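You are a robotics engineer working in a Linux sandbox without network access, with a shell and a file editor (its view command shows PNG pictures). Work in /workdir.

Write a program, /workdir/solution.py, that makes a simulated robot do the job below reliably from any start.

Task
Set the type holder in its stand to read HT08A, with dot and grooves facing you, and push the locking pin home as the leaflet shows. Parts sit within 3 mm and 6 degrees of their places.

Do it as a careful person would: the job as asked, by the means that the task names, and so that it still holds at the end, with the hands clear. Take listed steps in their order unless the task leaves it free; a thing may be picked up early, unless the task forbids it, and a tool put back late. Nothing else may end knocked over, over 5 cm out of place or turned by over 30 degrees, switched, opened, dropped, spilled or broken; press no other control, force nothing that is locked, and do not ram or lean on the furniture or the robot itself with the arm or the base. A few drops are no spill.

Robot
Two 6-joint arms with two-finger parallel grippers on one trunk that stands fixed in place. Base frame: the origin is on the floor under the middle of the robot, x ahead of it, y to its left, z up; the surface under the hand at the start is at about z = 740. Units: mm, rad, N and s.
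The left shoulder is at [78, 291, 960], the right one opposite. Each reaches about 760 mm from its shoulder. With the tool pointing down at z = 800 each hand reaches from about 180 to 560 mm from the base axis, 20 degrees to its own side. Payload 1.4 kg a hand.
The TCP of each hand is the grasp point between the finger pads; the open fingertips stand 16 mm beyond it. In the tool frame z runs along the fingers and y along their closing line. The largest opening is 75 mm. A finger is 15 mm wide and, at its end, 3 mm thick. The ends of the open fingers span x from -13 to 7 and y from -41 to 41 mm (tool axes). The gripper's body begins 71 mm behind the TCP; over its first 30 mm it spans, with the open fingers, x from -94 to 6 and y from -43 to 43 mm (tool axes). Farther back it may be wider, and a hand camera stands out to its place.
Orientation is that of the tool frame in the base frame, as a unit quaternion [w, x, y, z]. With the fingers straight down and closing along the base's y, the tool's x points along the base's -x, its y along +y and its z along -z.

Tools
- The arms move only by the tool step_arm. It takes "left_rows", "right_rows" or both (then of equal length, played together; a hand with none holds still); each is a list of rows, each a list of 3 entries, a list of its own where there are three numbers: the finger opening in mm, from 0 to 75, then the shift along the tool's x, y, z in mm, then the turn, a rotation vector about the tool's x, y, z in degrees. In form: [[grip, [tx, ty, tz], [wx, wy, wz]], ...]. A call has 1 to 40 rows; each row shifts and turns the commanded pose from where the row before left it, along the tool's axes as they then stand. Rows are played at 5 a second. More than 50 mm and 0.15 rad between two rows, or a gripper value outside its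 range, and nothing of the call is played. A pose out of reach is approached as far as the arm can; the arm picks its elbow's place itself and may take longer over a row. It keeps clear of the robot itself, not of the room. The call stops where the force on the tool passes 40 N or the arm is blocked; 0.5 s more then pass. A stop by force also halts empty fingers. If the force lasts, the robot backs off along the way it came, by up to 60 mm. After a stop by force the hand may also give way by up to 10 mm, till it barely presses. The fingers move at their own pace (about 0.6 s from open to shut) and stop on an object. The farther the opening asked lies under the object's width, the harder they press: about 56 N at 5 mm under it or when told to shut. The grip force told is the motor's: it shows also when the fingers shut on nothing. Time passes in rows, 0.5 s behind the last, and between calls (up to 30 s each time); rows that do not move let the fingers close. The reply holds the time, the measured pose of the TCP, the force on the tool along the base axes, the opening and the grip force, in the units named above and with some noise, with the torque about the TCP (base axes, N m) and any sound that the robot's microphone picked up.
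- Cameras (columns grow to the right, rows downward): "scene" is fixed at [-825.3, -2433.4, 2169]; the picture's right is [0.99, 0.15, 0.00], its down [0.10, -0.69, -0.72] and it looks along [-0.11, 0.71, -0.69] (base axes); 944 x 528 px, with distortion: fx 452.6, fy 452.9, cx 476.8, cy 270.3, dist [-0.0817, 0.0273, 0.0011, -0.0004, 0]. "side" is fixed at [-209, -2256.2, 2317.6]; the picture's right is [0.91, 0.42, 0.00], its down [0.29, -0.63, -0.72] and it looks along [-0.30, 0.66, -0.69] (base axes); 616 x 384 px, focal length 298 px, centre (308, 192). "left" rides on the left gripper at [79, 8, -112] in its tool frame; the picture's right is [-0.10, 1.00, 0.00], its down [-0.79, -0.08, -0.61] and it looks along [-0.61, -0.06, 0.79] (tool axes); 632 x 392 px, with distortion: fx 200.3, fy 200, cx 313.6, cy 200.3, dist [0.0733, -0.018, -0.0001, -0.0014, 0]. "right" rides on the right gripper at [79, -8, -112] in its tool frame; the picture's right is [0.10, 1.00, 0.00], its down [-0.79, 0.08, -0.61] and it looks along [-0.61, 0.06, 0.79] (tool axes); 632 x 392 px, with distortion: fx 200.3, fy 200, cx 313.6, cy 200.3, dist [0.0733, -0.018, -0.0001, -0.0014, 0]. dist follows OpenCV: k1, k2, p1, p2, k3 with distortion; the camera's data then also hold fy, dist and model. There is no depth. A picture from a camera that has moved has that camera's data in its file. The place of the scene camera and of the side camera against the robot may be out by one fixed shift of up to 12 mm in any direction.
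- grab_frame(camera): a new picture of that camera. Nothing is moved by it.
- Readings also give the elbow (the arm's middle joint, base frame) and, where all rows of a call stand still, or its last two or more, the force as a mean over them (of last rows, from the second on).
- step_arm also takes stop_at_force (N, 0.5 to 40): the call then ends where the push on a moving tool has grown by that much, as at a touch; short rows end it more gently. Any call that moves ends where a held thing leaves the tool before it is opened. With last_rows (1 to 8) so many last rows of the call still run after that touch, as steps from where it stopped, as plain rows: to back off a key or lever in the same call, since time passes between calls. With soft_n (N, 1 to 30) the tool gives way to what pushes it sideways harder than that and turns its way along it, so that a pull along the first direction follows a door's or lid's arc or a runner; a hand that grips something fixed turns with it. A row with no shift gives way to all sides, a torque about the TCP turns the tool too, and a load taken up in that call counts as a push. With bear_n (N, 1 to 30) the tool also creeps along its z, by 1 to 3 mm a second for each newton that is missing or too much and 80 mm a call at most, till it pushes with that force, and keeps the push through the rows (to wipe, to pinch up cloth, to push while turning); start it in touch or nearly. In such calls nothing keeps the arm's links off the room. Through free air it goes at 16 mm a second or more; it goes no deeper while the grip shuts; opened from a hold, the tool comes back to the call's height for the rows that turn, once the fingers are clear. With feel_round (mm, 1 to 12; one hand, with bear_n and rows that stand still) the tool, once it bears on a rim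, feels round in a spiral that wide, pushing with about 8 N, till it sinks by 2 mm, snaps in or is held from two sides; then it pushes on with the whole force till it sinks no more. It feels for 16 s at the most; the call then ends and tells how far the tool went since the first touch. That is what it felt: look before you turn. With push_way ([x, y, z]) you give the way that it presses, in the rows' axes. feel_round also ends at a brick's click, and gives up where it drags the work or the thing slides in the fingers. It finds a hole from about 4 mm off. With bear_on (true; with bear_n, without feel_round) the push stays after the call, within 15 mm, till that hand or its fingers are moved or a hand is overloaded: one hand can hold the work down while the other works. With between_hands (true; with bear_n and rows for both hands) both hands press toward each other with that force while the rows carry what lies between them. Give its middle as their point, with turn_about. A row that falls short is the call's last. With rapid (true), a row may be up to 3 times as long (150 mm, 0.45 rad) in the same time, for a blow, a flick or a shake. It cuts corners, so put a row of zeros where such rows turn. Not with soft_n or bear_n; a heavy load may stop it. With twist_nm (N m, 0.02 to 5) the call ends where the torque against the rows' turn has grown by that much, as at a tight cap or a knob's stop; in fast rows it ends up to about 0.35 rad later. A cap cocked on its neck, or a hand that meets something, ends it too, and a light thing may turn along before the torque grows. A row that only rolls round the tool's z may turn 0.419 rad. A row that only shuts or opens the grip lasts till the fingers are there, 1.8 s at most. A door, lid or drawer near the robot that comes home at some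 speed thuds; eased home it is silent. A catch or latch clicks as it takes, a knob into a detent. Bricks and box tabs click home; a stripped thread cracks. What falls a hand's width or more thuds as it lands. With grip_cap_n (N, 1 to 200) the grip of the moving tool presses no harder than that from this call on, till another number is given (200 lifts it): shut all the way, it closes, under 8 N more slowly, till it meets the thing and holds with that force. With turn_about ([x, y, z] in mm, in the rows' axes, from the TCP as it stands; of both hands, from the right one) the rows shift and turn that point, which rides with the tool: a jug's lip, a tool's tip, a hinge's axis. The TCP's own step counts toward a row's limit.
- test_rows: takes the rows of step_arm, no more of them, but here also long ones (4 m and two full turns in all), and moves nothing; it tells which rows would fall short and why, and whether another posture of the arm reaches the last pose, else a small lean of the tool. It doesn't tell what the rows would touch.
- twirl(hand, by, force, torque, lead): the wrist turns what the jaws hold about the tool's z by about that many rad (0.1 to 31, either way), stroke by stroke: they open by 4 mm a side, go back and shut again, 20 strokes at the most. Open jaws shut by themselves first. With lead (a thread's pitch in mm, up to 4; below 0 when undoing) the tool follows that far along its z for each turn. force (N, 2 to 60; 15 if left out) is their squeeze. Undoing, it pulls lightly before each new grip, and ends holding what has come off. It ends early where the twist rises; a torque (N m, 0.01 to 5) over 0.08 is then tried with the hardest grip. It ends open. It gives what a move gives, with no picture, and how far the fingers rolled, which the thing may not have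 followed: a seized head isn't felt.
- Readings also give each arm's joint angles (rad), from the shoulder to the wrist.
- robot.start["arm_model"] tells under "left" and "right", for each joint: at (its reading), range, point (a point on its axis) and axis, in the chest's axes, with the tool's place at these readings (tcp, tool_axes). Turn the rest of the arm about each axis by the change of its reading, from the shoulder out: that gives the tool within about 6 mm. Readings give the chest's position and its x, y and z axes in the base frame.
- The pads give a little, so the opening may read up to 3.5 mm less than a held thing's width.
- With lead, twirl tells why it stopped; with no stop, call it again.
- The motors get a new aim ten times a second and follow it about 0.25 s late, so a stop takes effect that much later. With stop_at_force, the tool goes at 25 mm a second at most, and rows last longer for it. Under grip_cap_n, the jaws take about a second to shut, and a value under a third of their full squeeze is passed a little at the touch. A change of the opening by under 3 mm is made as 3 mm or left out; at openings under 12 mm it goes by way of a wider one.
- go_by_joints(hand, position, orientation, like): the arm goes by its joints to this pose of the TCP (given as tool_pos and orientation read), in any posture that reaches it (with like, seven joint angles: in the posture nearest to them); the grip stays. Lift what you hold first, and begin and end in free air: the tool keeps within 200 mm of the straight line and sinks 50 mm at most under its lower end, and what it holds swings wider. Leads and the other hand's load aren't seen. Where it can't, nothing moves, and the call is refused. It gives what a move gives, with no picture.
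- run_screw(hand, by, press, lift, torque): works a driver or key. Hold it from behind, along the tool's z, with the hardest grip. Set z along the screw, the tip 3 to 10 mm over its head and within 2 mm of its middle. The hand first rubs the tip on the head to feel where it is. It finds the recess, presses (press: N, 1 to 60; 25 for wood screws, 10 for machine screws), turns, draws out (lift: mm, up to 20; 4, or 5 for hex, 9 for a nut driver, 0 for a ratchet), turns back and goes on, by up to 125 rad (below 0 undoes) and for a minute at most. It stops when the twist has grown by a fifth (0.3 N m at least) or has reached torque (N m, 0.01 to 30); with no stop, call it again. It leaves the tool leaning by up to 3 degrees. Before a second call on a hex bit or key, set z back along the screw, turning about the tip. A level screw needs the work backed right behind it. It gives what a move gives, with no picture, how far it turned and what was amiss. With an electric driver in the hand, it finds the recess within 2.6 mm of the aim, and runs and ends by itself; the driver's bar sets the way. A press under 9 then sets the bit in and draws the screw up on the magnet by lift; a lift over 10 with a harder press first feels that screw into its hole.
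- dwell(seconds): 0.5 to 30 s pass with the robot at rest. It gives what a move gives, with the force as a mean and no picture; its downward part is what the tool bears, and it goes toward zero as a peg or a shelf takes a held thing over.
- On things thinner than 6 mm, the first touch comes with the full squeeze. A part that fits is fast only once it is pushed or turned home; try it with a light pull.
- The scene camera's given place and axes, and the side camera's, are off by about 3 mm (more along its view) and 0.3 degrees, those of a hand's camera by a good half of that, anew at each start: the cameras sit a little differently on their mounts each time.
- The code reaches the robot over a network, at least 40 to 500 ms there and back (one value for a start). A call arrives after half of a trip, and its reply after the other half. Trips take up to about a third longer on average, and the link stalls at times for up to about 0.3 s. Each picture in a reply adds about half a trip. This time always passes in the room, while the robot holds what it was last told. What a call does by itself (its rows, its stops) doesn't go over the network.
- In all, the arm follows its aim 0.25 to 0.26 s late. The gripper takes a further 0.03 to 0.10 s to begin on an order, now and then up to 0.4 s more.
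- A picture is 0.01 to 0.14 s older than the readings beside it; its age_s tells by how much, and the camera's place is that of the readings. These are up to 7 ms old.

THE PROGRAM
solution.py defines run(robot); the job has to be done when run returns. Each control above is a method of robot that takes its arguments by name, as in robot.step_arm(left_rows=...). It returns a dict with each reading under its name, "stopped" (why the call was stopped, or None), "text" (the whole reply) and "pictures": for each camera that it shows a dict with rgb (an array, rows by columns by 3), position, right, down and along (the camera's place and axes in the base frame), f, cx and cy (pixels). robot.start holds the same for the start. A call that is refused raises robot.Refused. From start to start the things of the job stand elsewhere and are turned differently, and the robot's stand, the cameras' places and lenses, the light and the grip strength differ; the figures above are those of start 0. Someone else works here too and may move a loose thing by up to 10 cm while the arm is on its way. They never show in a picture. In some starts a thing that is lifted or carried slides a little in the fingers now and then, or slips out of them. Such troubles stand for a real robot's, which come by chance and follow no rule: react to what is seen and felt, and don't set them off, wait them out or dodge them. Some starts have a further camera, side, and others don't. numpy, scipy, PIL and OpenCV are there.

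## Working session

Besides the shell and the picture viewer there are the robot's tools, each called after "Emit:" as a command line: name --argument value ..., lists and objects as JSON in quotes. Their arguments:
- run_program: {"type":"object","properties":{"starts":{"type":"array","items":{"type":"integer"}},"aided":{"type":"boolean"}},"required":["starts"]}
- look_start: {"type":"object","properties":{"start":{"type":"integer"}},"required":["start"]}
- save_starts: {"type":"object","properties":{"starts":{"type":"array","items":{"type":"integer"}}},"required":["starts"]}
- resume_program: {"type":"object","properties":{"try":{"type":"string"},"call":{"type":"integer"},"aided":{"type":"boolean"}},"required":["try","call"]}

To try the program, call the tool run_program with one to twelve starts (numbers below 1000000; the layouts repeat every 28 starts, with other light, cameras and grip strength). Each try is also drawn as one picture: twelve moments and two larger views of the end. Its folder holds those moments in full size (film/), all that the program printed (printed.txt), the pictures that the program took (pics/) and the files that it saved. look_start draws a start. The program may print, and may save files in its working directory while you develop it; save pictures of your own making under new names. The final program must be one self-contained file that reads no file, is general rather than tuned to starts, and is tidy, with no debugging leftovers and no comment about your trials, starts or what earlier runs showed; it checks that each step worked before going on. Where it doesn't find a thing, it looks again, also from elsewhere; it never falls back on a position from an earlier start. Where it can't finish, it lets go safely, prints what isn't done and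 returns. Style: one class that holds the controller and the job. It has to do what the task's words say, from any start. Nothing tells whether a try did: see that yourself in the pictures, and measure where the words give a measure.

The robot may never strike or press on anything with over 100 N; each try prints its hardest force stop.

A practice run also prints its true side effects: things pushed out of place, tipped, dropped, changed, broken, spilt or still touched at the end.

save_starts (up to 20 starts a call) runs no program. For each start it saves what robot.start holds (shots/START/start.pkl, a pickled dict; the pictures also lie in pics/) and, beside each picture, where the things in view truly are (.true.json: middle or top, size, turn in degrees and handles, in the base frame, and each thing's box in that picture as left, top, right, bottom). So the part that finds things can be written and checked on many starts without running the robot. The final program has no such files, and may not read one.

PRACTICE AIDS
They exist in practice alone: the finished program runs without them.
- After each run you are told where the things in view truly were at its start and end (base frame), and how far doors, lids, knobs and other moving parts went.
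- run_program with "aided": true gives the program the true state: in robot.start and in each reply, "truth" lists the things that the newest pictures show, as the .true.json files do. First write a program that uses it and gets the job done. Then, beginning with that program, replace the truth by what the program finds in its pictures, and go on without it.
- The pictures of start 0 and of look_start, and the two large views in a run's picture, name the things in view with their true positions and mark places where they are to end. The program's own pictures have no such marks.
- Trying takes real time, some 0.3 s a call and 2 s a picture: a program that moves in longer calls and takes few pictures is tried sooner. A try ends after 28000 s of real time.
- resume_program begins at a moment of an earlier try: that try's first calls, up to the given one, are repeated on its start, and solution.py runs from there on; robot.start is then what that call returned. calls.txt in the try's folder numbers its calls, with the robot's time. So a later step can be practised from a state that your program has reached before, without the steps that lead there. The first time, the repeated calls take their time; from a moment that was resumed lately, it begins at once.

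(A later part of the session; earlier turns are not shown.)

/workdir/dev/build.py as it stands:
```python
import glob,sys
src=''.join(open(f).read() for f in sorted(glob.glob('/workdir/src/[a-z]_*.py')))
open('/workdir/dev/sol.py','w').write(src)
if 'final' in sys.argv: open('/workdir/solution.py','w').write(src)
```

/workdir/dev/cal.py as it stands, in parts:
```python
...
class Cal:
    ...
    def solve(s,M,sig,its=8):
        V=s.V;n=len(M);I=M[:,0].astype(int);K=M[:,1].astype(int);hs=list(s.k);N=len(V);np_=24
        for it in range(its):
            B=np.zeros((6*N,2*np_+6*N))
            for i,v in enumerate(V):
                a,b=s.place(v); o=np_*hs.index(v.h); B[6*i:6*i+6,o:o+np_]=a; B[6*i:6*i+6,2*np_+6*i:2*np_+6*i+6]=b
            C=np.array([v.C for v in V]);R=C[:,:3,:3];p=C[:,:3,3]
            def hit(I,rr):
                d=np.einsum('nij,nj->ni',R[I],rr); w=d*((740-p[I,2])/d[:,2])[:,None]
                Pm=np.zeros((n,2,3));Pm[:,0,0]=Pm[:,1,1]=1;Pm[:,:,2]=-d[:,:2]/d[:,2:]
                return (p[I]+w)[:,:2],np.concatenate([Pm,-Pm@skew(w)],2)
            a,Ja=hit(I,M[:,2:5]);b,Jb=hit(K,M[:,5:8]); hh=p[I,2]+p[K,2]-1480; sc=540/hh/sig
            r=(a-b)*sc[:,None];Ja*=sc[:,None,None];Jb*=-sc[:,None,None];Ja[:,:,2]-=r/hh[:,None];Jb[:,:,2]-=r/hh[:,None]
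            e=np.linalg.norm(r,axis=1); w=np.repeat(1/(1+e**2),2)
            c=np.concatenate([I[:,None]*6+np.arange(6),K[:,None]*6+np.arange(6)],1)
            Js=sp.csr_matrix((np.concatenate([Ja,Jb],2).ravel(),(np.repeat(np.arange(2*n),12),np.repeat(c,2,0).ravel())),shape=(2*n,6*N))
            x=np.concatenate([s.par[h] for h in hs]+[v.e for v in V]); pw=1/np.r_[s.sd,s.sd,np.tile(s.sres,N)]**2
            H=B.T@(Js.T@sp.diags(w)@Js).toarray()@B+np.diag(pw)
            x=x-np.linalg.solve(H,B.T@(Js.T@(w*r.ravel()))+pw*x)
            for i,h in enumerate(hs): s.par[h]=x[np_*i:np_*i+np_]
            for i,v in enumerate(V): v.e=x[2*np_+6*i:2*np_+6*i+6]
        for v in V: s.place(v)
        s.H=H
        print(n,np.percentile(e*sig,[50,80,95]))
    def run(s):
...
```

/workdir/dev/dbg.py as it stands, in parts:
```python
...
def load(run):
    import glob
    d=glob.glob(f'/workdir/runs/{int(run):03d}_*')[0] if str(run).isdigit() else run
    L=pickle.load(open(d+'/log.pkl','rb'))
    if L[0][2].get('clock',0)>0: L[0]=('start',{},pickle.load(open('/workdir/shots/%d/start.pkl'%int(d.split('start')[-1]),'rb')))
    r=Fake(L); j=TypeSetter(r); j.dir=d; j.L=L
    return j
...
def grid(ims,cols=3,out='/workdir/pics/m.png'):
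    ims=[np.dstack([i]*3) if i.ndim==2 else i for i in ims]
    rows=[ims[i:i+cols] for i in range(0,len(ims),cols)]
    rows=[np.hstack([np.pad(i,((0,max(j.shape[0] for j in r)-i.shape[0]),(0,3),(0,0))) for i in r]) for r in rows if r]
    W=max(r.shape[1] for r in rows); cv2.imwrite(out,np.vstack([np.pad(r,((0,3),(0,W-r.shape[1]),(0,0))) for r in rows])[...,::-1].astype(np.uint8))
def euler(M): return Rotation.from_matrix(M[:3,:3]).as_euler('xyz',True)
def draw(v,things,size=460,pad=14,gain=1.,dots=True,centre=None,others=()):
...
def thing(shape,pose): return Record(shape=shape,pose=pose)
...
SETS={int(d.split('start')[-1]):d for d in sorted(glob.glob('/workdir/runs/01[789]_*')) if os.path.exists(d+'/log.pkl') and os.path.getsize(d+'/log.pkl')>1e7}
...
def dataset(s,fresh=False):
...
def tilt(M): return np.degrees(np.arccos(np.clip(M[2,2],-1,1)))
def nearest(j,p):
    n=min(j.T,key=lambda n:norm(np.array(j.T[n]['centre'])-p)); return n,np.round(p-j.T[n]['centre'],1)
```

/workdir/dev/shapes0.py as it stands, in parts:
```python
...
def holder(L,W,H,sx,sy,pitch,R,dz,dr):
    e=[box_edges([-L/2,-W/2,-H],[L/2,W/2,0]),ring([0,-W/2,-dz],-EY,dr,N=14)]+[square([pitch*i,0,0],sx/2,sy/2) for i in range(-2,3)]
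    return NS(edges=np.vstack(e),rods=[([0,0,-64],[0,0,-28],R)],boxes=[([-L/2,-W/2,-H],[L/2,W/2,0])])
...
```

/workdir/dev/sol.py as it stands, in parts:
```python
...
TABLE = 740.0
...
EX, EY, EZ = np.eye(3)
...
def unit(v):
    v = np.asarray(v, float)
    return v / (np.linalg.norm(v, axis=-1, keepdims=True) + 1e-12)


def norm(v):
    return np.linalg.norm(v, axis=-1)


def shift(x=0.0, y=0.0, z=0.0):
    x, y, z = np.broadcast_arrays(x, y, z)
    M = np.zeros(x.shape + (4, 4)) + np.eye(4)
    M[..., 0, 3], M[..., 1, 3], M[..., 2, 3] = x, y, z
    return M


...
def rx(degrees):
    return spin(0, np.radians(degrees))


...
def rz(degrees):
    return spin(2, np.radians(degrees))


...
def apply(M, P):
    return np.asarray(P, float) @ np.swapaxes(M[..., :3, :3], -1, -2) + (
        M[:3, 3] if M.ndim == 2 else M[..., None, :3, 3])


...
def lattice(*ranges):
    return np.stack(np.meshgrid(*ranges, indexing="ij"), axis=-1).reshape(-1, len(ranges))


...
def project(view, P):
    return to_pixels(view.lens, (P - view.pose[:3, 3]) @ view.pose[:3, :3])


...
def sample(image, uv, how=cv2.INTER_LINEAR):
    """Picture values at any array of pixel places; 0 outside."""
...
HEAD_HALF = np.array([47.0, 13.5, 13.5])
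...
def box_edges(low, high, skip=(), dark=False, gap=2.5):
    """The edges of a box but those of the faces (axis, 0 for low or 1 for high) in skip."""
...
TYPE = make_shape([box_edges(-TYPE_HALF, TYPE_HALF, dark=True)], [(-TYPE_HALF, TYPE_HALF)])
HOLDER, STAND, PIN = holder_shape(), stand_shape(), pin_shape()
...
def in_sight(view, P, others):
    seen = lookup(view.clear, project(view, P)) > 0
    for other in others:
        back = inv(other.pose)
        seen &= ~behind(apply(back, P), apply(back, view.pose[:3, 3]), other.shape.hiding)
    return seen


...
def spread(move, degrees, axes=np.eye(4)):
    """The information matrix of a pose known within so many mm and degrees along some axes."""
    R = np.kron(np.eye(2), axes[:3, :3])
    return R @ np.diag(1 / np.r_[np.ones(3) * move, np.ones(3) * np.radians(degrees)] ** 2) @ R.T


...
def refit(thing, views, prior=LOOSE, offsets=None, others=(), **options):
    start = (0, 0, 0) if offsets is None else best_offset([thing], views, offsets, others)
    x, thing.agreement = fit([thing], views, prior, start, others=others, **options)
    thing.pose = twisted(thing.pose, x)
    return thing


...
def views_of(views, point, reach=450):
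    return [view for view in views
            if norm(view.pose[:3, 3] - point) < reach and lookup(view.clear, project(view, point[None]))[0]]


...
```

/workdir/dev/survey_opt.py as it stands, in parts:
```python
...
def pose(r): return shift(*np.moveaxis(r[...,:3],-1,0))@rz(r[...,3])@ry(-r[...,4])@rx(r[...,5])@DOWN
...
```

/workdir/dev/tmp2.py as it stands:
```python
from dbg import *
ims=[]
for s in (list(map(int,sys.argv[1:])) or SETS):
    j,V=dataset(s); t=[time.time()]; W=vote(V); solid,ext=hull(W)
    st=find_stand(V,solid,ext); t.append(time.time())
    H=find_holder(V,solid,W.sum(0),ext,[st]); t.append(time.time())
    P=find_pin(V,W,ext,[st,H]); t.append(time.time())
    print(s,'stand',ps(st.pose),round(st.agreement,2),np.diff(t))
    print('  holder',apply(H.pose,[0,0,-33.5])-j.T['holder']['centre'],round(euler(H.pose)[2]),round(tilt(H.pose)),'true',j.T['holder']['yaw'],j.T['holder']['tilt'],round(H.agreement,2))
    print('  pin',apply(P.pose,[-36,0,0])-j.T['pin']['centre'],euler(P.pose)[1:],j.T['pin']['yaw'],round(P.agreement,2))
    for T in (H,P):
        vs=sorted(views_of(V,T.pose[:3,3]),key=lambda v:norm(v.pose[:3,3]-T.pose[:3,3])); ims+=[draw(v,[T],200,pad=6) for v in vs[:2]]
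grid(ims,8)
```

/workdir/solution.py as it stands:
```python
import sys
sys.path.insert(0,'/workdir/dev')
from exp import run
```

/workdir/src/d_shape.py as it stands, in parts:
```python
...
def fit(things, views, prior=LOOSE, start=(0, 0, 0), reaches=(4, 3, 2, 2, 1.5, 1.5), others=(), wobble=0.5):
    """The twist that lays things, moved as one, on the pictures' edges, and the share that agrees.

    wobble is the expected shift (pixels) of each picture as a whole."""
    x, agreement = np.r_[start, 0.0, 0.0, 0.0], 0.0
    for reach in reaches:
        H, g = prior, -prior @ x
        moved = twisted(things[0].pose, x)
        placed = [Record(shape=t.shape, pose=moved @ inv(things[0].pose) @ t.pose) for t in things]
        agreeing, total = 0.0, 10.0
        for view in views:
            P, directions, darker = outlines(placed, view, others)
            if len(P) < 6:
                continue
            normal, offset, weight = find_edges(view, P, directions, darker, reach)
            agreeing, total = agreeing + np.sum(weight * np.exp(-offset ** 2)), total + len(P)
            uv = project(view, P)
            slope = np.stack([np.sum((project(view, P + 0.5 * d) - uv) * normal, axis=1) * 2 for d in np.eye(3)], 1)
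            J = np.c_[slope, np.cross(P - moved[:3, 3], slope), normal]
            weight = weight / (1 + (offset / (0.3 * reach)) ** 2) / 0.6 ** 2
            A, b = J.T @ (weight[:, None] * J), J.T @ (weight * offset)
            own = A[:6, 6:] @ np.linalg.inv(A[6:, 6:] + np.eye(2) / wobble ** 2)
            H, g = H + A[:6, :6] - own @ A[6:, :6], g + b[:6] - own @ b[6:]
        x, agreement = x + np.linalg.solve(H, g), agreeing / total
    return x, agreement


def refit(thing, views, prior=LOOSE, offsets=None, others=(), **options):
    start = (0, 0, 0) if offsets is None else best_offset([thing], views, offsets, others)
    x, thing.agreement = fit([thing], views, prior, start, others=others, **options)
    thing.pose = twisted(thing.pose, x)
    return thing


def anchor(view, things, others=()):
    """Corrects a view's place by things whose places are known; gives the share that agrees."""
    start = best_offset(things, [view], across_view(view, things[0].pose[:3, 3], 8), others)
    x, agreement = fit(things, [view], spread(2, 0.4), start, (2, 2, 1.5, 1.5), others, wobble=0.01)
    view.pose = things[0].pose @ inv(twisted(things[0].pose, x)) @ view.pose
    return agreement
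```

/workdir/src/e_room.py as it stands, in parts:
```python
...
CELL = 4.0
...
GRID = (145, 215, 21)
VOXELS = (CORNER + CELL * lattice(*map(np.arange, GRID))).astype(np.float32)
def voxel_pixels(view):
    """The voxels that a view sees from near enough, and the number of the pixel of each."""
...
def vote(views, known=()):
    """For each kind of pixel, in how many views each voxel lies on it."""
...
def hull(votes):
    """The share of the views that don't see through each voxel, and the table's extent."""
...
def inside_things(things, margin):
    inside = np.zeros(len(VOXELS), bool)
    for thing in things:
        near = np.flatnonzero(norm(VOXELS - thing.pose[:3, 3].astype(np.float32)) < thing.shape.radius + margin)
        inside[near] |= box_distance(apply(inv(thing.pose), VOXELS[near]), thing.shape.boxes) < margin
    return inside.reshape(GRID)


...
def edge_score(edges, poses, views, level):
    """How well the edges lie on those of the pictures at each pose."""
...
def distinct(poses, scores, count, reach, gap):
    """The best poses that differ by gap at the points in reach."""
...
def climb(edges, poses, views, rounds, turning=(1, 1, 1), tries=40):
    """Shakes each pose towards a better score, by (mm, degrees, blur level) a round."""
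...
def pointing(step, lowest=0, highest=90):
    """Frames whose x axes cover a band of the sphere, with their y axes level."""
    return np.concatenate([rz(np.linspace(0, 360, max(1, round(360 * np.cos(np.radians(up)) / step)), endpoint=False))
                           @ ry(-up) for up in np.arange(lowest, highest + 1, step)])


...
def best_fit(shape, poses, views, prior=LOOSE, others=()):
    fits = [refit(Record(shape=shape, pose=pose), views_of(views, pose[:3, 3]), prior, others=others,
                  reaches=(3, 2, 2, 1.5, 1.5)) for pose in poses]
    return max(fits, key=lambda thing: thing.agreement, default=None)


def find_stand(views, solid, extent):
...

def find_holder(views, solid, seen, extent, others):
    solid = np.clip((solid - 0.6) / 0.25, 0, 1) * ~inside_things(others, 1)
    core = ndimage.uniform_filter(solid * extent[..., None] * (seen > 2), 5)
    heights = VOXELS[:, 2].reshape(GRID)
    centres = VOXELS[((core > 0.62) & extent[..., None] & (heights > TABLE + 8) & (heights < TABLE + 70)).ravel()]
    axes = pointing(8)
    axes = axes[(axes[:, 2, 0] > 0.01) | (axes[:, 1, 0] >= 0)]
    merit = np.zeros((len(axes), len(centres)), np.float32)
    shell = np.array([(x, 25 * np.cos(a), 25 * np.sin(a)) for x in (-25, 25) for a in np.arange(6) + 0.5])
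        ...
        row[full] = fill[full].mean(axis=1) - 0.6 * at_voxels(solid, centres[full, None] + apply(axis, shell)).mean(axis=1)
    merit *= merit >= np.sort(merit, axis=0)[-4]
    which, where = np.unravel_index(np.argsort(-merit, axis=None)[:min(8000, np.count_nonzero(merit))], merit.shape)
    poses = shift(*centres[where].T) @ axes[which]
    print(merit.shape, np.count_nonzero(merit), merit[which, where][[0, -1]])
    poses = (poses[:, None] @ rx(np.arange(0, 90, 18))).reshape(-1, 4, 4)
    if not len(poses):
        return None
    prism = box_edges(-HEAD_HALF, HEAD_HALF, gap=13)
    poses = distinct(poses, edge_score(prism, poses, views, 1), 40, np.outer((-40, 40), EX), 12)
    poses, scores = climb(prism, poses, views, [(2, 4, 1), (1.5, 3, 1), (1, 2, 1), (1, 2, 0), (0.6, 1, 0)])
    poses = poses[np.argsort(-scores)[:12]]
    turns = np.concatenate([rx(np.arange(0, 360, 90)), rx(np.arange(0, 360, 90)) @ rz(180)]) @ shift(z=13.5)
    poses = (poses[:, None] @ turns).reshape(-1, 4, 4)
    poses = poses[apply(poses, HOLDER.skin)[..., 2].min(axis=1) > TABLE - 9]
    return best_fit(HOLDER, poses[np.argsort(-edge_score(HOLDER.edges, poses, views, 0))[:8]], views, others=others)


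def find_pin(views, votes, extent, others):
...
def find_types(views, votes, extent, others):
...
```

```bash
cd /workdir; python3 - <<'E'
s=open('/workdir/src/e_room.py').read()
a=s.index("def find_holder("); b=s.index("    prism = box_edges(-HEAD_HALF")
s=s[:a]+'''def line_field(views, where):
    """For each voxel a matrix T, such that d T d tells how well the views show an edge along d."""
    field, count = np.zeros((len(VOXELS), 3, 3), np.float32), np.full(len(VOXELS), 1, np.float32)
    for view in views:
        voxels = voxel_pixels(view)[0]
        voxels = voxels[where.ravel()[voxels]]
        uv = project(view, VOXELS[voxels])
        J = np.stack([project(view, VOXELS[voxels] + d) - uv for d in np.eye(3)], axis=2)
        J /= norm(J.reshape(-1, 6))[:, None, None] / np.sqrt(2) + 1e-6
        c, s = sample(view.fields[1], uv).T
        field[voxels] += np.swapaxes(J, 1, 2) @ np.moveaxis([[c, s], [s, -c]], 2, 0) @ J
        count[voxels] += 1
    return field.reshape(-1, 9) / count[:, None]


def voxel_steps(P):
    return np.round(P / CELL).astype(int) @ [GRID[1] * GRID[2], GRID[2], 1]


def red_dot(pose, views, others):
    """Evidence that the holder's dot is where this pose has it; below 0 if it is seen not to be."""
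    dot, evidence = apply(pose, lattice((-2, 2), [-13.5], (-13, -9))), 0.0
    for view in views:
        toward = view.pose[:3, 3] - dot[0]
        weight = np.clip(-2 * unit(toward) @ pose[:3, 1] - 0.3, 0, 1) * in_sight(view, dot, others).all()
        warm = sample(view.hue[..., 0], project(view, np.vstack([dot, dot + 14 * pose[:3, 0], dot - 14 * pose[:3, 0]])))
        evidence += weight * (norm(toward) < 450) * np.clip(4 * (warm[:4].mean() - np.median(warm[4:])) - 0.8, -0.5, 1)
    return evidence


def turn_to_dot(holder, views, others):
    poses = [holder.pose, holder.pose @ rz(180)]
    evidence = [red_dot(pose, views, others) for pose in poses]
    holder.pose, holder.sure = poses[np.argmax(evidence)], abs(evidence[0] - evidence[1]) > 0.45
    return holder


def find_holder(views, solid, extent, others):
    solid = np.clip((solid - 0.5) / 0.3, 0, 1) * ~inside_things(others, 1) * extent[..., None]
    core = ndimage.uniform_filter(solid, 5)
    field = line_field(views, ndimage.maximum_filter(core, 9) > 0.5)
    core = core.ravel()
    centres = np.flatnonzero((core > 0.55) & (VOXELS[:, 2] > TABLE + 11) & (VOXELS[:, 2] < TABLE + 68))
    rolls, rails = rx(np.arange(0, 90, 15)), lattice(np.linspace(-40, 40, 7), (-13.5, 13.5), (-13.5, 13.5))
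    poses, merits = [np.zeros((0, 4, 4))], []
    for axis in pointing(7):
        d = axis[:3, 0]
        full = centres[(np.abs(VOXELS[centres, 2] - TABLE - 45) < 41 - 40 * d[2]) | (d[2] > 0.9)]
        full = full[core.take(full[:, None] + voxel_steps(np.outer((-34, -17, 17, 34), d)), mode="clip").min(axis=1) > 0.5]
        lines = field @ np.outer(d, d).ravel().astype(np.float32)
        merit = lines.take(full[:, None, None] + voxel_steps(apply(axis @ rolls, rails)), mode="clip").mean(axis=2)
        where, roll = np.unravel_index(np.argsort(-merit, axis=None)[:60], merit.shape)
        poses.append(shift(*VOXELS[full[where]].T) @ axis @ rolls[roll])
        merits += list(merit[where, roll])
    if not merits:
        return None
    poses = distinct(np.concatenate(poses), np.array(merits), 40, np.outer((-40, 40), EX), 14)
'''+s[b:]
s=s.replace("    poses = distinct(poses, edge_score(prism, poses, views, 1), 40, np.outer((-40, 40), EX), 12)\n","")
s=s.replace('''    turns = np.concatenate([rx(np.arange(0, 360, 90)), rx(np.arange(0, 360, 90)) @ rz(180)]) @ shift(z=13.5)
    poses = (poses[:, None] @ turns).reshape(-1, 4, 4)''','''    poses = (poses[:, None] @ rx(np.arange(0, 360, 90)) @ shift(z=13.5)).reshape(-1, 4, 4)''')
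s=s.replace('''    return best_fit(HOLDER, poses[np.argsort(-edge_score(HOLDER.edges, poses, views, 0))[:8]], views, others=others)''','''    poses = poses[np.argsort(-edge_score(HOLDER.edges, poses, views, 0))[:8]]
    poses, scores = climb(HOLDER.edges[::2], poses, views, [(1.5, 1.5, 0), (0.7, 0.7, 0)])
    print(np.round(merits[np.argmax(merits)], 2), np.sort(scores)[::-1], poses[np.argsort(-scores), 0, 3].round())
    return turn_to_dot(best_fit(HOLDER, poses[np.argsort(-scores)[:3]], views, others=others), views, others)''')
open('/workdir/src/e_room.py','w').write(s)
E
python3 dev/build.py; cd dev; sed -i 's/find_holder(V,solid,W.sum(0),ext/find_holder(V,solid,ext/; s/round(H.agreement,2))/round(H.agreement,2),H.sure)/; /print(.  pin/d' tmp2.py; python3 tmp2.py
```

```text
0.15 [0.43 0.4  0.4  0.4  0.39 0.39 0.38 0.37] [493. 493. 492. 492. 492. 492. 492. 493.]
4 stand [467.83  48.26 739.14] [ -0.02  -0.03 -89.97] 0.52 [1.59 3.57 0.74]
  holder [-2.48 -1.39 -2.02] -1 46 true -1.0 45 0.54 True
0.16 [0.46 0.42 0.4  0.26 0.25 0.23 0.21 0.21] [470. 479. 491. 499. 487. 479. 564. 579.]
7 stand [572.38 144.54 739.03] [ -0.05   0.03 -90.78] 0.61 [1.21 3.36 0.83]
  holder [ 1.54 -4.95 -1.29] 48 74 true 48.0 73 0.67 True
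0.17 [0.52 0.49 0.42 0.4  0.38 0.38 0.37 0.35] [548. 548. 561. 548. 549. 548. 560. 562.]
14 stand [467.35  47.68 739.53] [  0.19   0.32 -90.28] 0.59 [1.32 3.33 0.45]
  holder [-2.36 -3.31 -2.02] -113 1 true -112.0 0 0.56 True
0.17 [0.18 0.15 0.15 0.15 0.15 0.15 0.15 0.13] [673. 635. 687. 631. 631. 634. 681. 611.]
20 stand [467.64 116.14 740.16] [  0.59   0.3  -88.21] 0.61 [1.43 3.57 0.8 ]
  holder [204.02 219.82   3.38] 84 65 true -91.0 66 0.28 True
0.16 [0.43 0.4  0.36 0.25 0.19 0.19 0.17 0.16] [553. 553. 553. 553. 650. 674. 645. 682.]
25 stand [525.88  99.16 740.27] [ -0.03   0.08 -90.23] 0.56 [1.47 3.64 0.6 ]
  holder [ 6.84 28.27 26.27] -1 133 true 179.0 46 0.65 True
0.16 [0.51 0.47 0.47 0.45 0.35 0.32 0.22 0.22] [536. 535. 532. 532. 528. 528. 649. 649.]
3 stand [468.67  41.76 740.65] [  0.09   0.07 -90.49] 0.62 [1.33 3.17 0.81]
  holder [-2.27 -8.43 -0.37] -164 91 true -164.0 90 0.68 True
0.17 [0.45 0.43 0.43 0.41 0.39 0.35 0.32 0.3 ] [500. 501. 512. 502. 512. 498. 506. 490.]
6 stand [423.68  50.33 738.09] [ -0.06  -0.29 -89.77] 0.47 [1.43 3.18 0.62]
  holder [ 2.47  0.74 -1.69] -123 0 true -123.0 0 0.52 True
0.18 [0.49 0.47 0.46 0.45 0.45 0.44 0.43 0.42] [499. 499. 499. 499. 499. 502. 502. 499.]
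8 stand [524.6   95.92 740.33] [ -0.16   0.18 -90.56] 0.63 [1.35 3.53 0.85]
  holder [ 7.61 -2.   -0.38] 168 1 true 169.0 0 0.61 True
0.15 [0.5  0.45 0.41 0.41 0.4  0.38 0.32 0.3 ] [583. 583. 594. 584. 584. 594. 573. 573.]
9 stand [517.24 107.11 741.22] [ -0.17   0.23 -89.94] 0.55 [1.54 3.59 0.81]
  holder [-1.67  7.76 -0.21] 52 0 true 51.0 0 0.64 True
```

```bash
cd /workdir; python3 - <<'E'
s=open('/workdir/src/e_room.py').read()
s=s.replace("return max(fits, key=lambda thing: thing.agreement, default=None)","return max(fits, key=lambda thing: (thing.agreement - 0.33) * np.sqrt(thing.samples), default=None)")
s=s.replace('''    poses = distinct(np.concatenate(poses), np.array(merits), 40, np.outer((-40, 40), EX), 14)
''','''    poses, merits = np.concatenate(poses), np.array(merits)
    cells = np.round(poses[:, :2, 3] / 60) @ [100, 1]
    poses = np.concatenate([distinct(poses[cells == cell], merits[cells == cell], 4, np.outer((-40, 40), EX), 16)
                            for cell in np.unique(cells) if merits[cells == cell].max() > 0.45 * merits.max()])
''')
s=s.replace('''        where, roll = np.unravel_index(np.argsort(-merit, axis=None)[:60], merit.shape)
        poses.append(shift(*VOXELS[full[where]].T) @ axis @ rolls[roll])
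        merits += list(merit[where, roll])''','''        order = np.argsort(-merit.max(axis=1))
        best = order[np.unique(np.round(VOXELS[full[order], :2] / 24) @ [100, 1], return_index=True)[1]]
        poses.append(shift(*VOXELS[full[best]].T) @ axis @ rolls[merit[best].argmax(axis=1)])
        merits += list(merit[best].max(axis=1))''')
s=s.replace("poses = poses[np.argsort(-scores)[:12]]","n = len(poses)\n    poses = distinct(poses, scores, 20, np.outer((-40, 40), EX), 6)")
s=s.replace("print(np.round(merits[np.argmax(merits)], 2),","print(n,")
s=s.replace("poses[np.argsort(-scores)[:3]], views, others=others), views, others)","poses[np.argsort(-scores)[:5]], views, others=others), views, others)")
open('/workdir/src/e_room.py','w').write(s)
s=open('/workdir/src/d_shape.py').read()
s=s.replace('''    """The twist that lays things, moved as one, on the pictures' edges, and the share that agrees.
''','''    """The twist that lays things, moved as one, on the pictures' edges; the share and number of edge samples.
''')
s=s.replace("    return x, agreement\n","    return x, agreement, total\n").replace("x, thing.agreement = fit(","x, thing.agreement, thing.samples = fit(").replace("x, agreement = fit(things, [view]","x, agreement, _ = fit(things, [view]")
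open('/workdir/src/d_shape.py','w').write(s)
E
python3 dev/build.py; cd dev; sed -i "/print(s,'stand'/d; s/print('  holder'/print(s,np.diff(t)[1].round(),'holder'/" tmp2.py; python3 tmp2.py
```

```text
144 [0.41 0.4  0.39 0.38 0.37 0.32 0.29 0.28] [493. 493. 493. 492. 492. 493. 497. 495.]
4 5.0 holder [-2.46 -1.4  -2.05] -1 46 true -1.0 45 0.54 True
120 [0.46 0.46 0.43 0.43 0.4  0.39 0.36 0.35] [471. 471. 479. 480. 491. 472. 481. 490.]
7 5.0 holder [ 1.57 -4.94 -1.25] 48 74 true 48.0 73 0.68 True
140 [0.5  0.45 0.45 0.38 0.37 0.36 0.34 0.3 ] [548. 548. 548. 548. 561. 562. 551. 545.]
14 4.0 holder [-2.37 -3.32 -2.02] -113 1 true -112.0 0 0.56 True
120 [0.36 0.33 0.27 0.25 0.24 0.23 0.22 0.21] [373. 367. 391. 392. 367. 618. 374. 384.]
20 5.0 holder [-4.4  13.15 -0.41] -89 67 true -91.0 66 0.67 True
160 [0.43 0.42 0.41 0.38 0.38 0.36 0.32 0.26] [553. 553. 553. 554. 553. 554. 556. 553.]
25 5.0 holder [ 6.01 -0.97 -1.44] 179 46 true 179.0 46 0.67 True
140 [0.49 0.48 0.46 0.46 0.35 0.31 0.31 0.27] [536. 535. 532. 532. 528. 528. 552. 546.]
3 4.0 holder [-2.27 -8.43 -0.37] -164 91 true -164.0 90 0.68 True
164 [0.49 0.49 0.45 0.44 0.42 0.4  0.34 0.33] [501. 501. 513. 501. 501. 512. 490. 490.]
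6 5.0 holder [ 2.46  0.79 -1.66] -123 0 true -123.0 0 0.51 True
152 [0.45 0.44 0.44 0.4  0.4  0.38 0.35 0.35] [499. 499. 501. 501. 498. 499. 500. 503.]
8 5.0 holder [ 7.61 -1.97 -0.38] 168 1 true 169.0 0 0.62 True
146 [0.45 0.45 0.39 0.38 0.38 0.36 0.32 0.29] [584. 584. 584. 594. 595. 583. 573. 573.]
9 5.0 holder [-1.68  7.76 -0.19] 52 0 true 51.0 0 0.65 True
```

```bash
cd /workdir; sed -i '/print(n, np.sort/d; /^    n = len(poses)$/d' src/e_room.py; python3 dev/build.py; cd dev; cat >> dbg.py <<'E'
def basics(s,fresh=False):
    j,V=dataset(s); f=f'/workdir/dev/ck/bas{s}.pkl'; W=vote(V); solid,ext=hull(W)
    if fresh or not os.path.exists(f):
        st=find_stand(V,solid,ext); H=find_holder(V,solid,ext,[st]); P=find_pin(V,W,ext,[st,H]); pickle.dump([t.pose for t in (st,H,P)],open(f,'wb'))
    B=[thing(sh,p) for sh,p in zip((STAND,HOLDER,PIN),pickle.load(open(f,'rb')))]
    return j,V,W,solid,ext,B
E
cat > tmp2.py <<'E'
from dbg import *
for s in (list(map(int,sys.argv[1:])) or SETS):
    j,V,W,solid,ext,B=basics(s); t=time.time(); F=find_types(V,W,ext,B); print(s,len(F),round(time.time()-t,1)); off=None
    D=np.array([nearest(j,T.pose[:3,3])[1] for T in F[:5]]); off=np.median(D,0); bad=[]; seen=set()
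    for T in F:
        n,d=nearest(j,T.pose[:3,3]-off); txt=f'{T.peak:.2f} a{T.agreement:.2f} d{T.dark[0]:.2f} c{T.dark[1]:.2f}'
        if norm(d)<12 and len(n)==1:
            seen.add(n); tl=tilt(T.pose); tl=min(tl,180-tl)
            if T.agreement<.6 or T.dark[0]<.65 or T.dark[1]<.6 or abs(tl-j.T[n]['tilt'])>4 or abs(d[2])>2.5: print('   ',n,d,round(tl),j.T[n]['tilt'],txt)
        elif T.agreement>.4 and T.dark[0]>.4: bad.append(f'{T.pose[:3,3].round()} {txt}')
    print('    missing',set('HT08AVMX')-seen,'false',bad)
E
python3 tmp2.py
```

```text
4 30 7.1
    8 [0.  0.  0.8] 2 0 0.79 a0.59 d0.63 c0.71
    T [-0.1  0.  -0.2] 1 0 0.77 a0.56 d0.72 c0.78
    V [ 0.3 -0.2 -0.3] 1 0 0.70 a0.55 d0.54 c0.62
    H [0.7 0.4 2.9] 1 0 0.70 a0.64 d0.60 c0.57
    X [ 0.3  0.1 -0.6] 1 0 0.69 a0.59 d0.47 c0.60
    M [ 0.   0.6 -0.3] 2 0 0.69 a0.52 d0.42 c0.55
    V [-0.1  1.  -9.9] 5 0 0.44 a0.40 d0.50 c0.52
    missing set() false []
7 30 6.6
    M [ 0.  -0.9 -0.2] 2 0 0.82 a0.63 d0.60 c0.60
    X [-0.3 -0.7 -0.3] 1 0 0.80 a0.61 d0.62 c0.69
    missing {'H'} false ['[ 401. -368.  753.] 0.82 a0.46 d0.46 c0.40', '[ 429. -370.  757.] 0.76 a0.49 d0.54 c0.46', '[ 403. -344.  764.] 0.72 a0.60 d0.66 c0.61', '[662. 439. 826.] 0.59 a0.50 d0.72 c0.33', '[ 414. -355.  753.] 0.57 a0.62 d0.57 c0.52']
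14 30 7.3
    X [ 0.   0.7 -0.2] 0 0 0.75 a0.70 d0.54 c0.62
    V [0.8 0.1 0. ] 0 0 0.71 a0.64 d0.57 c0.64
    M [0.  0.6 2. ] 2 0 0.69 a0.65 d0.49 c0.59
    0 [-0.6  0.6  0.1] 90 90 0.59 a0.74 d0.53 c0.70
    A [ 2.9 -0.5 -1.2] 57 63 0.47 a0.41 d0.62 c0.62
    A [ -1.1   2.6 -11.1] 74 63 0.47 a0.38 d0.37 c0.45
    V [-0.7  2.8 -1.9] 9 0 0.45 a0.47 d0.46 c0.54
    8 [-1.1  2.5  6.2] 5 0 0.43 a0.54 d0.52 c0.61
    missing set() false ['[541. 264. 810.] 0.53 a0.51 d0.48 c0.49', '[551. 292. 807.] 0.52 a0.43 d0.40 c0.43']
20 30 7.2
    X [ 0.5 -0.7 -1.7] 2 0 0.75 a0.64 d0.59 c0.63
    8 [ 4.2  2.2 -0.8] 1 0 0.73 a0.70 d0.63 c0.72
    M [ 0.  -0.  -1.2] 80 90 0.57 a0.51 d0.74 c0.62
    M [11.5  0.4 -0.1] 53 90 0.53 a0.40 d0.60 c0.41
    missing set() false ['[362. 172. 786.] 0.59 a0.45 d0.56 c0.43', '[651. 476. 784.] 0.55 a0.62 d0.67 c0.50', '[360. 186. 755.] 0.54 a0.43 d0.66 c0.57', '[ 348. -343.  785.] 0.53 a0.62 d0.72 c0.62', '[390. 144. 744.] 0.50 a0.41 d0.47 c0.38', '[462. 280. 749.] 0.50 a0.40 d0.58 c0.48']
25 30 7.4
    T [ 4.9 -3.5  0.2] 21 0 0.85 a0.39 d0.81 c0.59
    V [-0.3 -0.  -0.2] 1 0 0.81 a0.67 d0.62 c0.70
    M [ 0.   0.1 -0.6] 1 0 0.77 a0.65 d0.59 c0.67
    T [ 4.2  9.3 -4. ] 37 0 0.73 a0.41 d0.76 c0.48
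    X [-0.2  0.3 -0.6] 1 0 0.68 a0.64 d0.52 c0.63
    T [-0.5  5.9 -0.1] 19 0 0.51 a0.34 d0.72 c0.42
    V [-0.2  0.1 -0.4] 1 0 0.46 a0.68 d0.63 c0.70
    missing set() false ['[514.  92. 783.] 0.49 a0.43 d0.65 c0.63', '[535. 214. 800.] 0.48 a0.45 d0.63 c0.52', '[ 395. -377.  784.] 0.48 a0.60 d0.52 c0.54', '[ 394. -354.  790.] 0.42 a0.57 d0.57 c0.55']
3 30 7.2
    X [-0.4  0.9 -0. ] 1 0 0.76 a0.68 d0.58 c0.64
    V [ 0.9  1.1 -0.2] 1 0 0.75 a0.65 d0.59 c0.64
    M [ 0.4  0.8 -0.2] 2 0 0.71 a0.65 d0.50 c0.59
    V [ 0.8  1.5 -2.3] 5 0 0.46 a0.50 d0.61 c0.65
    A [-6.9  4.   3.7] 20 0 0.46 a0.25 d0.56 c0.43
    missing set() false []
6 30 6.6
    missing {'V', 'T', '0', 'M', 'H', '8', 'A', 'X'} false ['[271.  77. 766.] 0.78 a0.56 d0.50 c0.62', '[331. -24. 762.] 0.78 a0.70 d0.66 c0.77', '[206.  -5. 759.] 0.76 a0.48 d0.74 c0.69', '[384. -46. 761.] 0.74 a0.67 d0.71 c0.82', '[316. 124. 770.] 0.73 a0.55 d0.49 c0.57', '[523. -14. 760.] 0.72 a0.67 d0.62 c0.79', '[270. 169. 766.] 0.72 a0.61 d0.59 c0.63', '[436. 144. 745.] 0.71 a0.61 d0.73 c0.85']
8 30 8.0
    V [ 2.1  0.8 -0.3] 0 0 0.82 a0.63 d0.64 c0.72
    0 [-0.2 -2.1  0.7] 11 0 0.81 a0.52 d0.59 c0.52
    T [ 2.3  0.2 -3.2] 1 0 0.81 a0.64 d0.80 c0.82
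    M [1.8 0.7 0.2] 1 0 0.78 a0.57 d0.53 c0.63
    X [ 1.5  1.  -0.6] 1 0 0.71 a0.62 d0.48 c0.64
    T [ 1.8 -5.5 -0.3] 20 0 0.47 a0.39 d0.71 c0.53
    missing set() false ['[528. 234. 748.] 0.53 a0.44 d0.67 c0.48', '[526. 245. 752.] 0.50 a0.41 d0.68 c0.49', '[525. 240. 752.] 0.45 a0.53 d0.74 c0.62']
9 30 7.2
    M [-1.9 -2.1  0.9] 2 0 0.72 a0.57 d0.46 c0.59
    V [-2.5 -1.6  1.5] 1 0 0.72 a0.50 d0.52 c0.56
    X [-2.4 -2.  -0.3] 2 0 0.66 a0.55 d0.47 c0.56
    A [1.8 6.4 0.8] 24 0 0.41 a0.35 d0.49 c0.45
    missing set() false ['[548. 257. 766.] 0.54 a0.41 d0.52 c0.63', '[517. 273. 749.] 0.50 a0.42 d0.59 c0.46', '[511. 264. 761.] 0.47 a0.47 d0.70 c0.62', '[520. 270. 742.] 0.46 a0.42 d0.54 c0.51', '[ 378. -318.  815.] 0.43 a0.55 d0.64 c0.62']
```

```bash
cd /workdir/dev; cat > tmp3.py <<'E'
from dbg import *
ims=[]
for s,n,off in ((25,'T',(5.5,-.3)),(7,'H',(2.7,-4)),(8,'0',(4.4,-2)),(14,'A',(-2.5,-2.7)),(20,'0',(-1.5,17))):
    j,V,W,solid,ext,B=basics(s); t=j.T[n]; p=np.array(t['centre'])+[*off,0]
    T=thing(TYPE,shift(*p)); vs=views_of(V,p)[:8]
    ims+=[draw(v,[T],200,pad=10,dots=False,gain=1.4) for v in vs]+[np.zeros((200,200,3))]*(8-len(vs))
    print(s,[round(float(sample(v.shade,project(v,p[None]))[0]-v.bright),1) for v in vs])
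grid(ims,8)
E
python3 tmp3.py
```

```text
25 [-1.8, -1.7, -1.2, -0.9, -1.7, -1.4, -2.4, -1.6]
7 [-0.9, -1.9, -0.4, 0.1, -0.4, -1.0, -1.0, -0.2]
8 [-1.1, -0.8, -0.4]
14 [-0.3, -0.8, -0.6, -0.6, -1.5, -1.4, -1.9, -1.9]
20 [-1.6, -2.4, -1.3, -1.0, -0.5, -2.8, 0.1, -1.4]
```

View /workdir/pics/m.png

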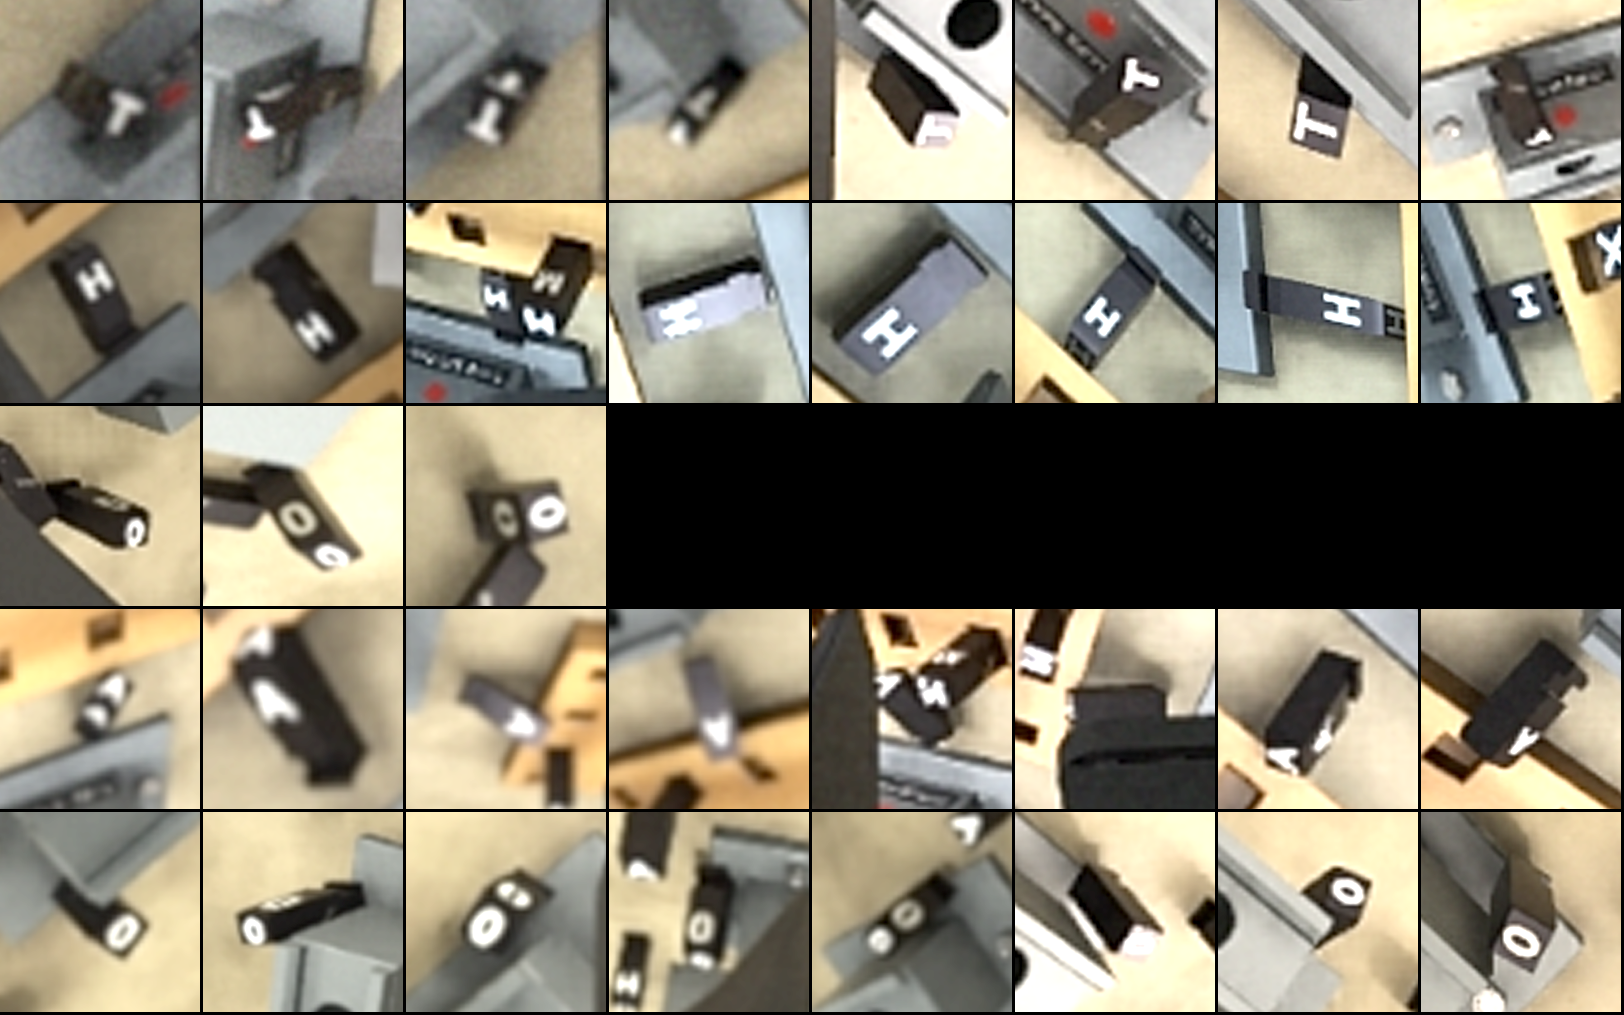

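```bash
cd /workdir/dev; cat > tmp3.py <<'E'
from dbg import *
acc={}
g=np.arange(-9,9,.1)+.05; gz=np.arange(-23,23,.1)+.05
for s in (7,20,25,3,14,8):
    j,V,W,solid,ext,B=basics(s); F=[T for T in find_types(V,W,ext,B) if T.agreement>.55]
    for T in F:
        n=min('HT08AVMX',key=lambda n:norm(np.array(j.T[n]['centre'])-T.pose[:3,3])); t=j.T[n]
        if norm(t['centre']-T.pose[:3,3])>22 or t['tilt'] or (n in 'VMX' and t['centre'][2]!=767): continue
        yaw=t['yaw']+euler(B[0].pose)[2]+90
        T.pose=shift(*T.pose[:2,3],t['centre'][2]+.2)@rz(yaw); vs=views_of(V,T.pose[:3,3],300)
        refit(T,vs,spread((2,2,.1),(.1,.1,.5)),reaches=(2,1.5,1.5))
        for v0 in vs:
            U=thing(TYPE,T.pose.copy()); refit(U,[v0],spread((1,1,.1),(.1,.1,.1)),reaches=(2,1.5,1.5),wobble=.01)
            for face,P,nrm in (('top',np.stack(np.broadcast_arrays(g[None],-g[:,None],21.5),-1),EZ),('front',np.stack(np.broadcast_arrays(g[None],-7.,-gz[:,None]),-1),-EY)):
                Q=apply(U.pose,P.reshape(-1,3)); d=v0.pose[:3,3]-Q.mean(0); c=unit(d)@(U.pose[:3,:3]@nrm)
                if c<.45 or not in_sight(v0,Q[::997],B).all(): continue
                im=sample(v0.rgb.astype(np.float32).mean(2),project(v0,Q),cv2.INTER_CUBIC).reshape(P.shape[:2])
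                acc.setdefault((n,face),[]).append((c/norm(d)*(1.4 if v0.grain<0 else 1)*np.abs(np.diff(im/im.max(),2,axis=1)).mean()**1,im))
pickle.dump(acc,open('ck/glyphs.pkl','wb'))
rows=[]
for face in ('top','front'):
    for n in 'HT08AVMX':
        L=sorted(acc.get((n,face),[]),key=lambda a:-a[0])[:4]; im=np.mean([a[1]/a[1][30:-30,30:-30].max() for a in L],0) if L else np.zeros((180,180))
        im=np.dstack([np.clip(im*255,0,255)]*3); im[10::20,10::20]=(255,0,0); im[11::20,10::20]=(255,0,0); im[10::20,11::20]=(255,0,0); rows.append(im)
grid(rows,8)
E
python3 tmp3.py
```

```text
(no output)
```

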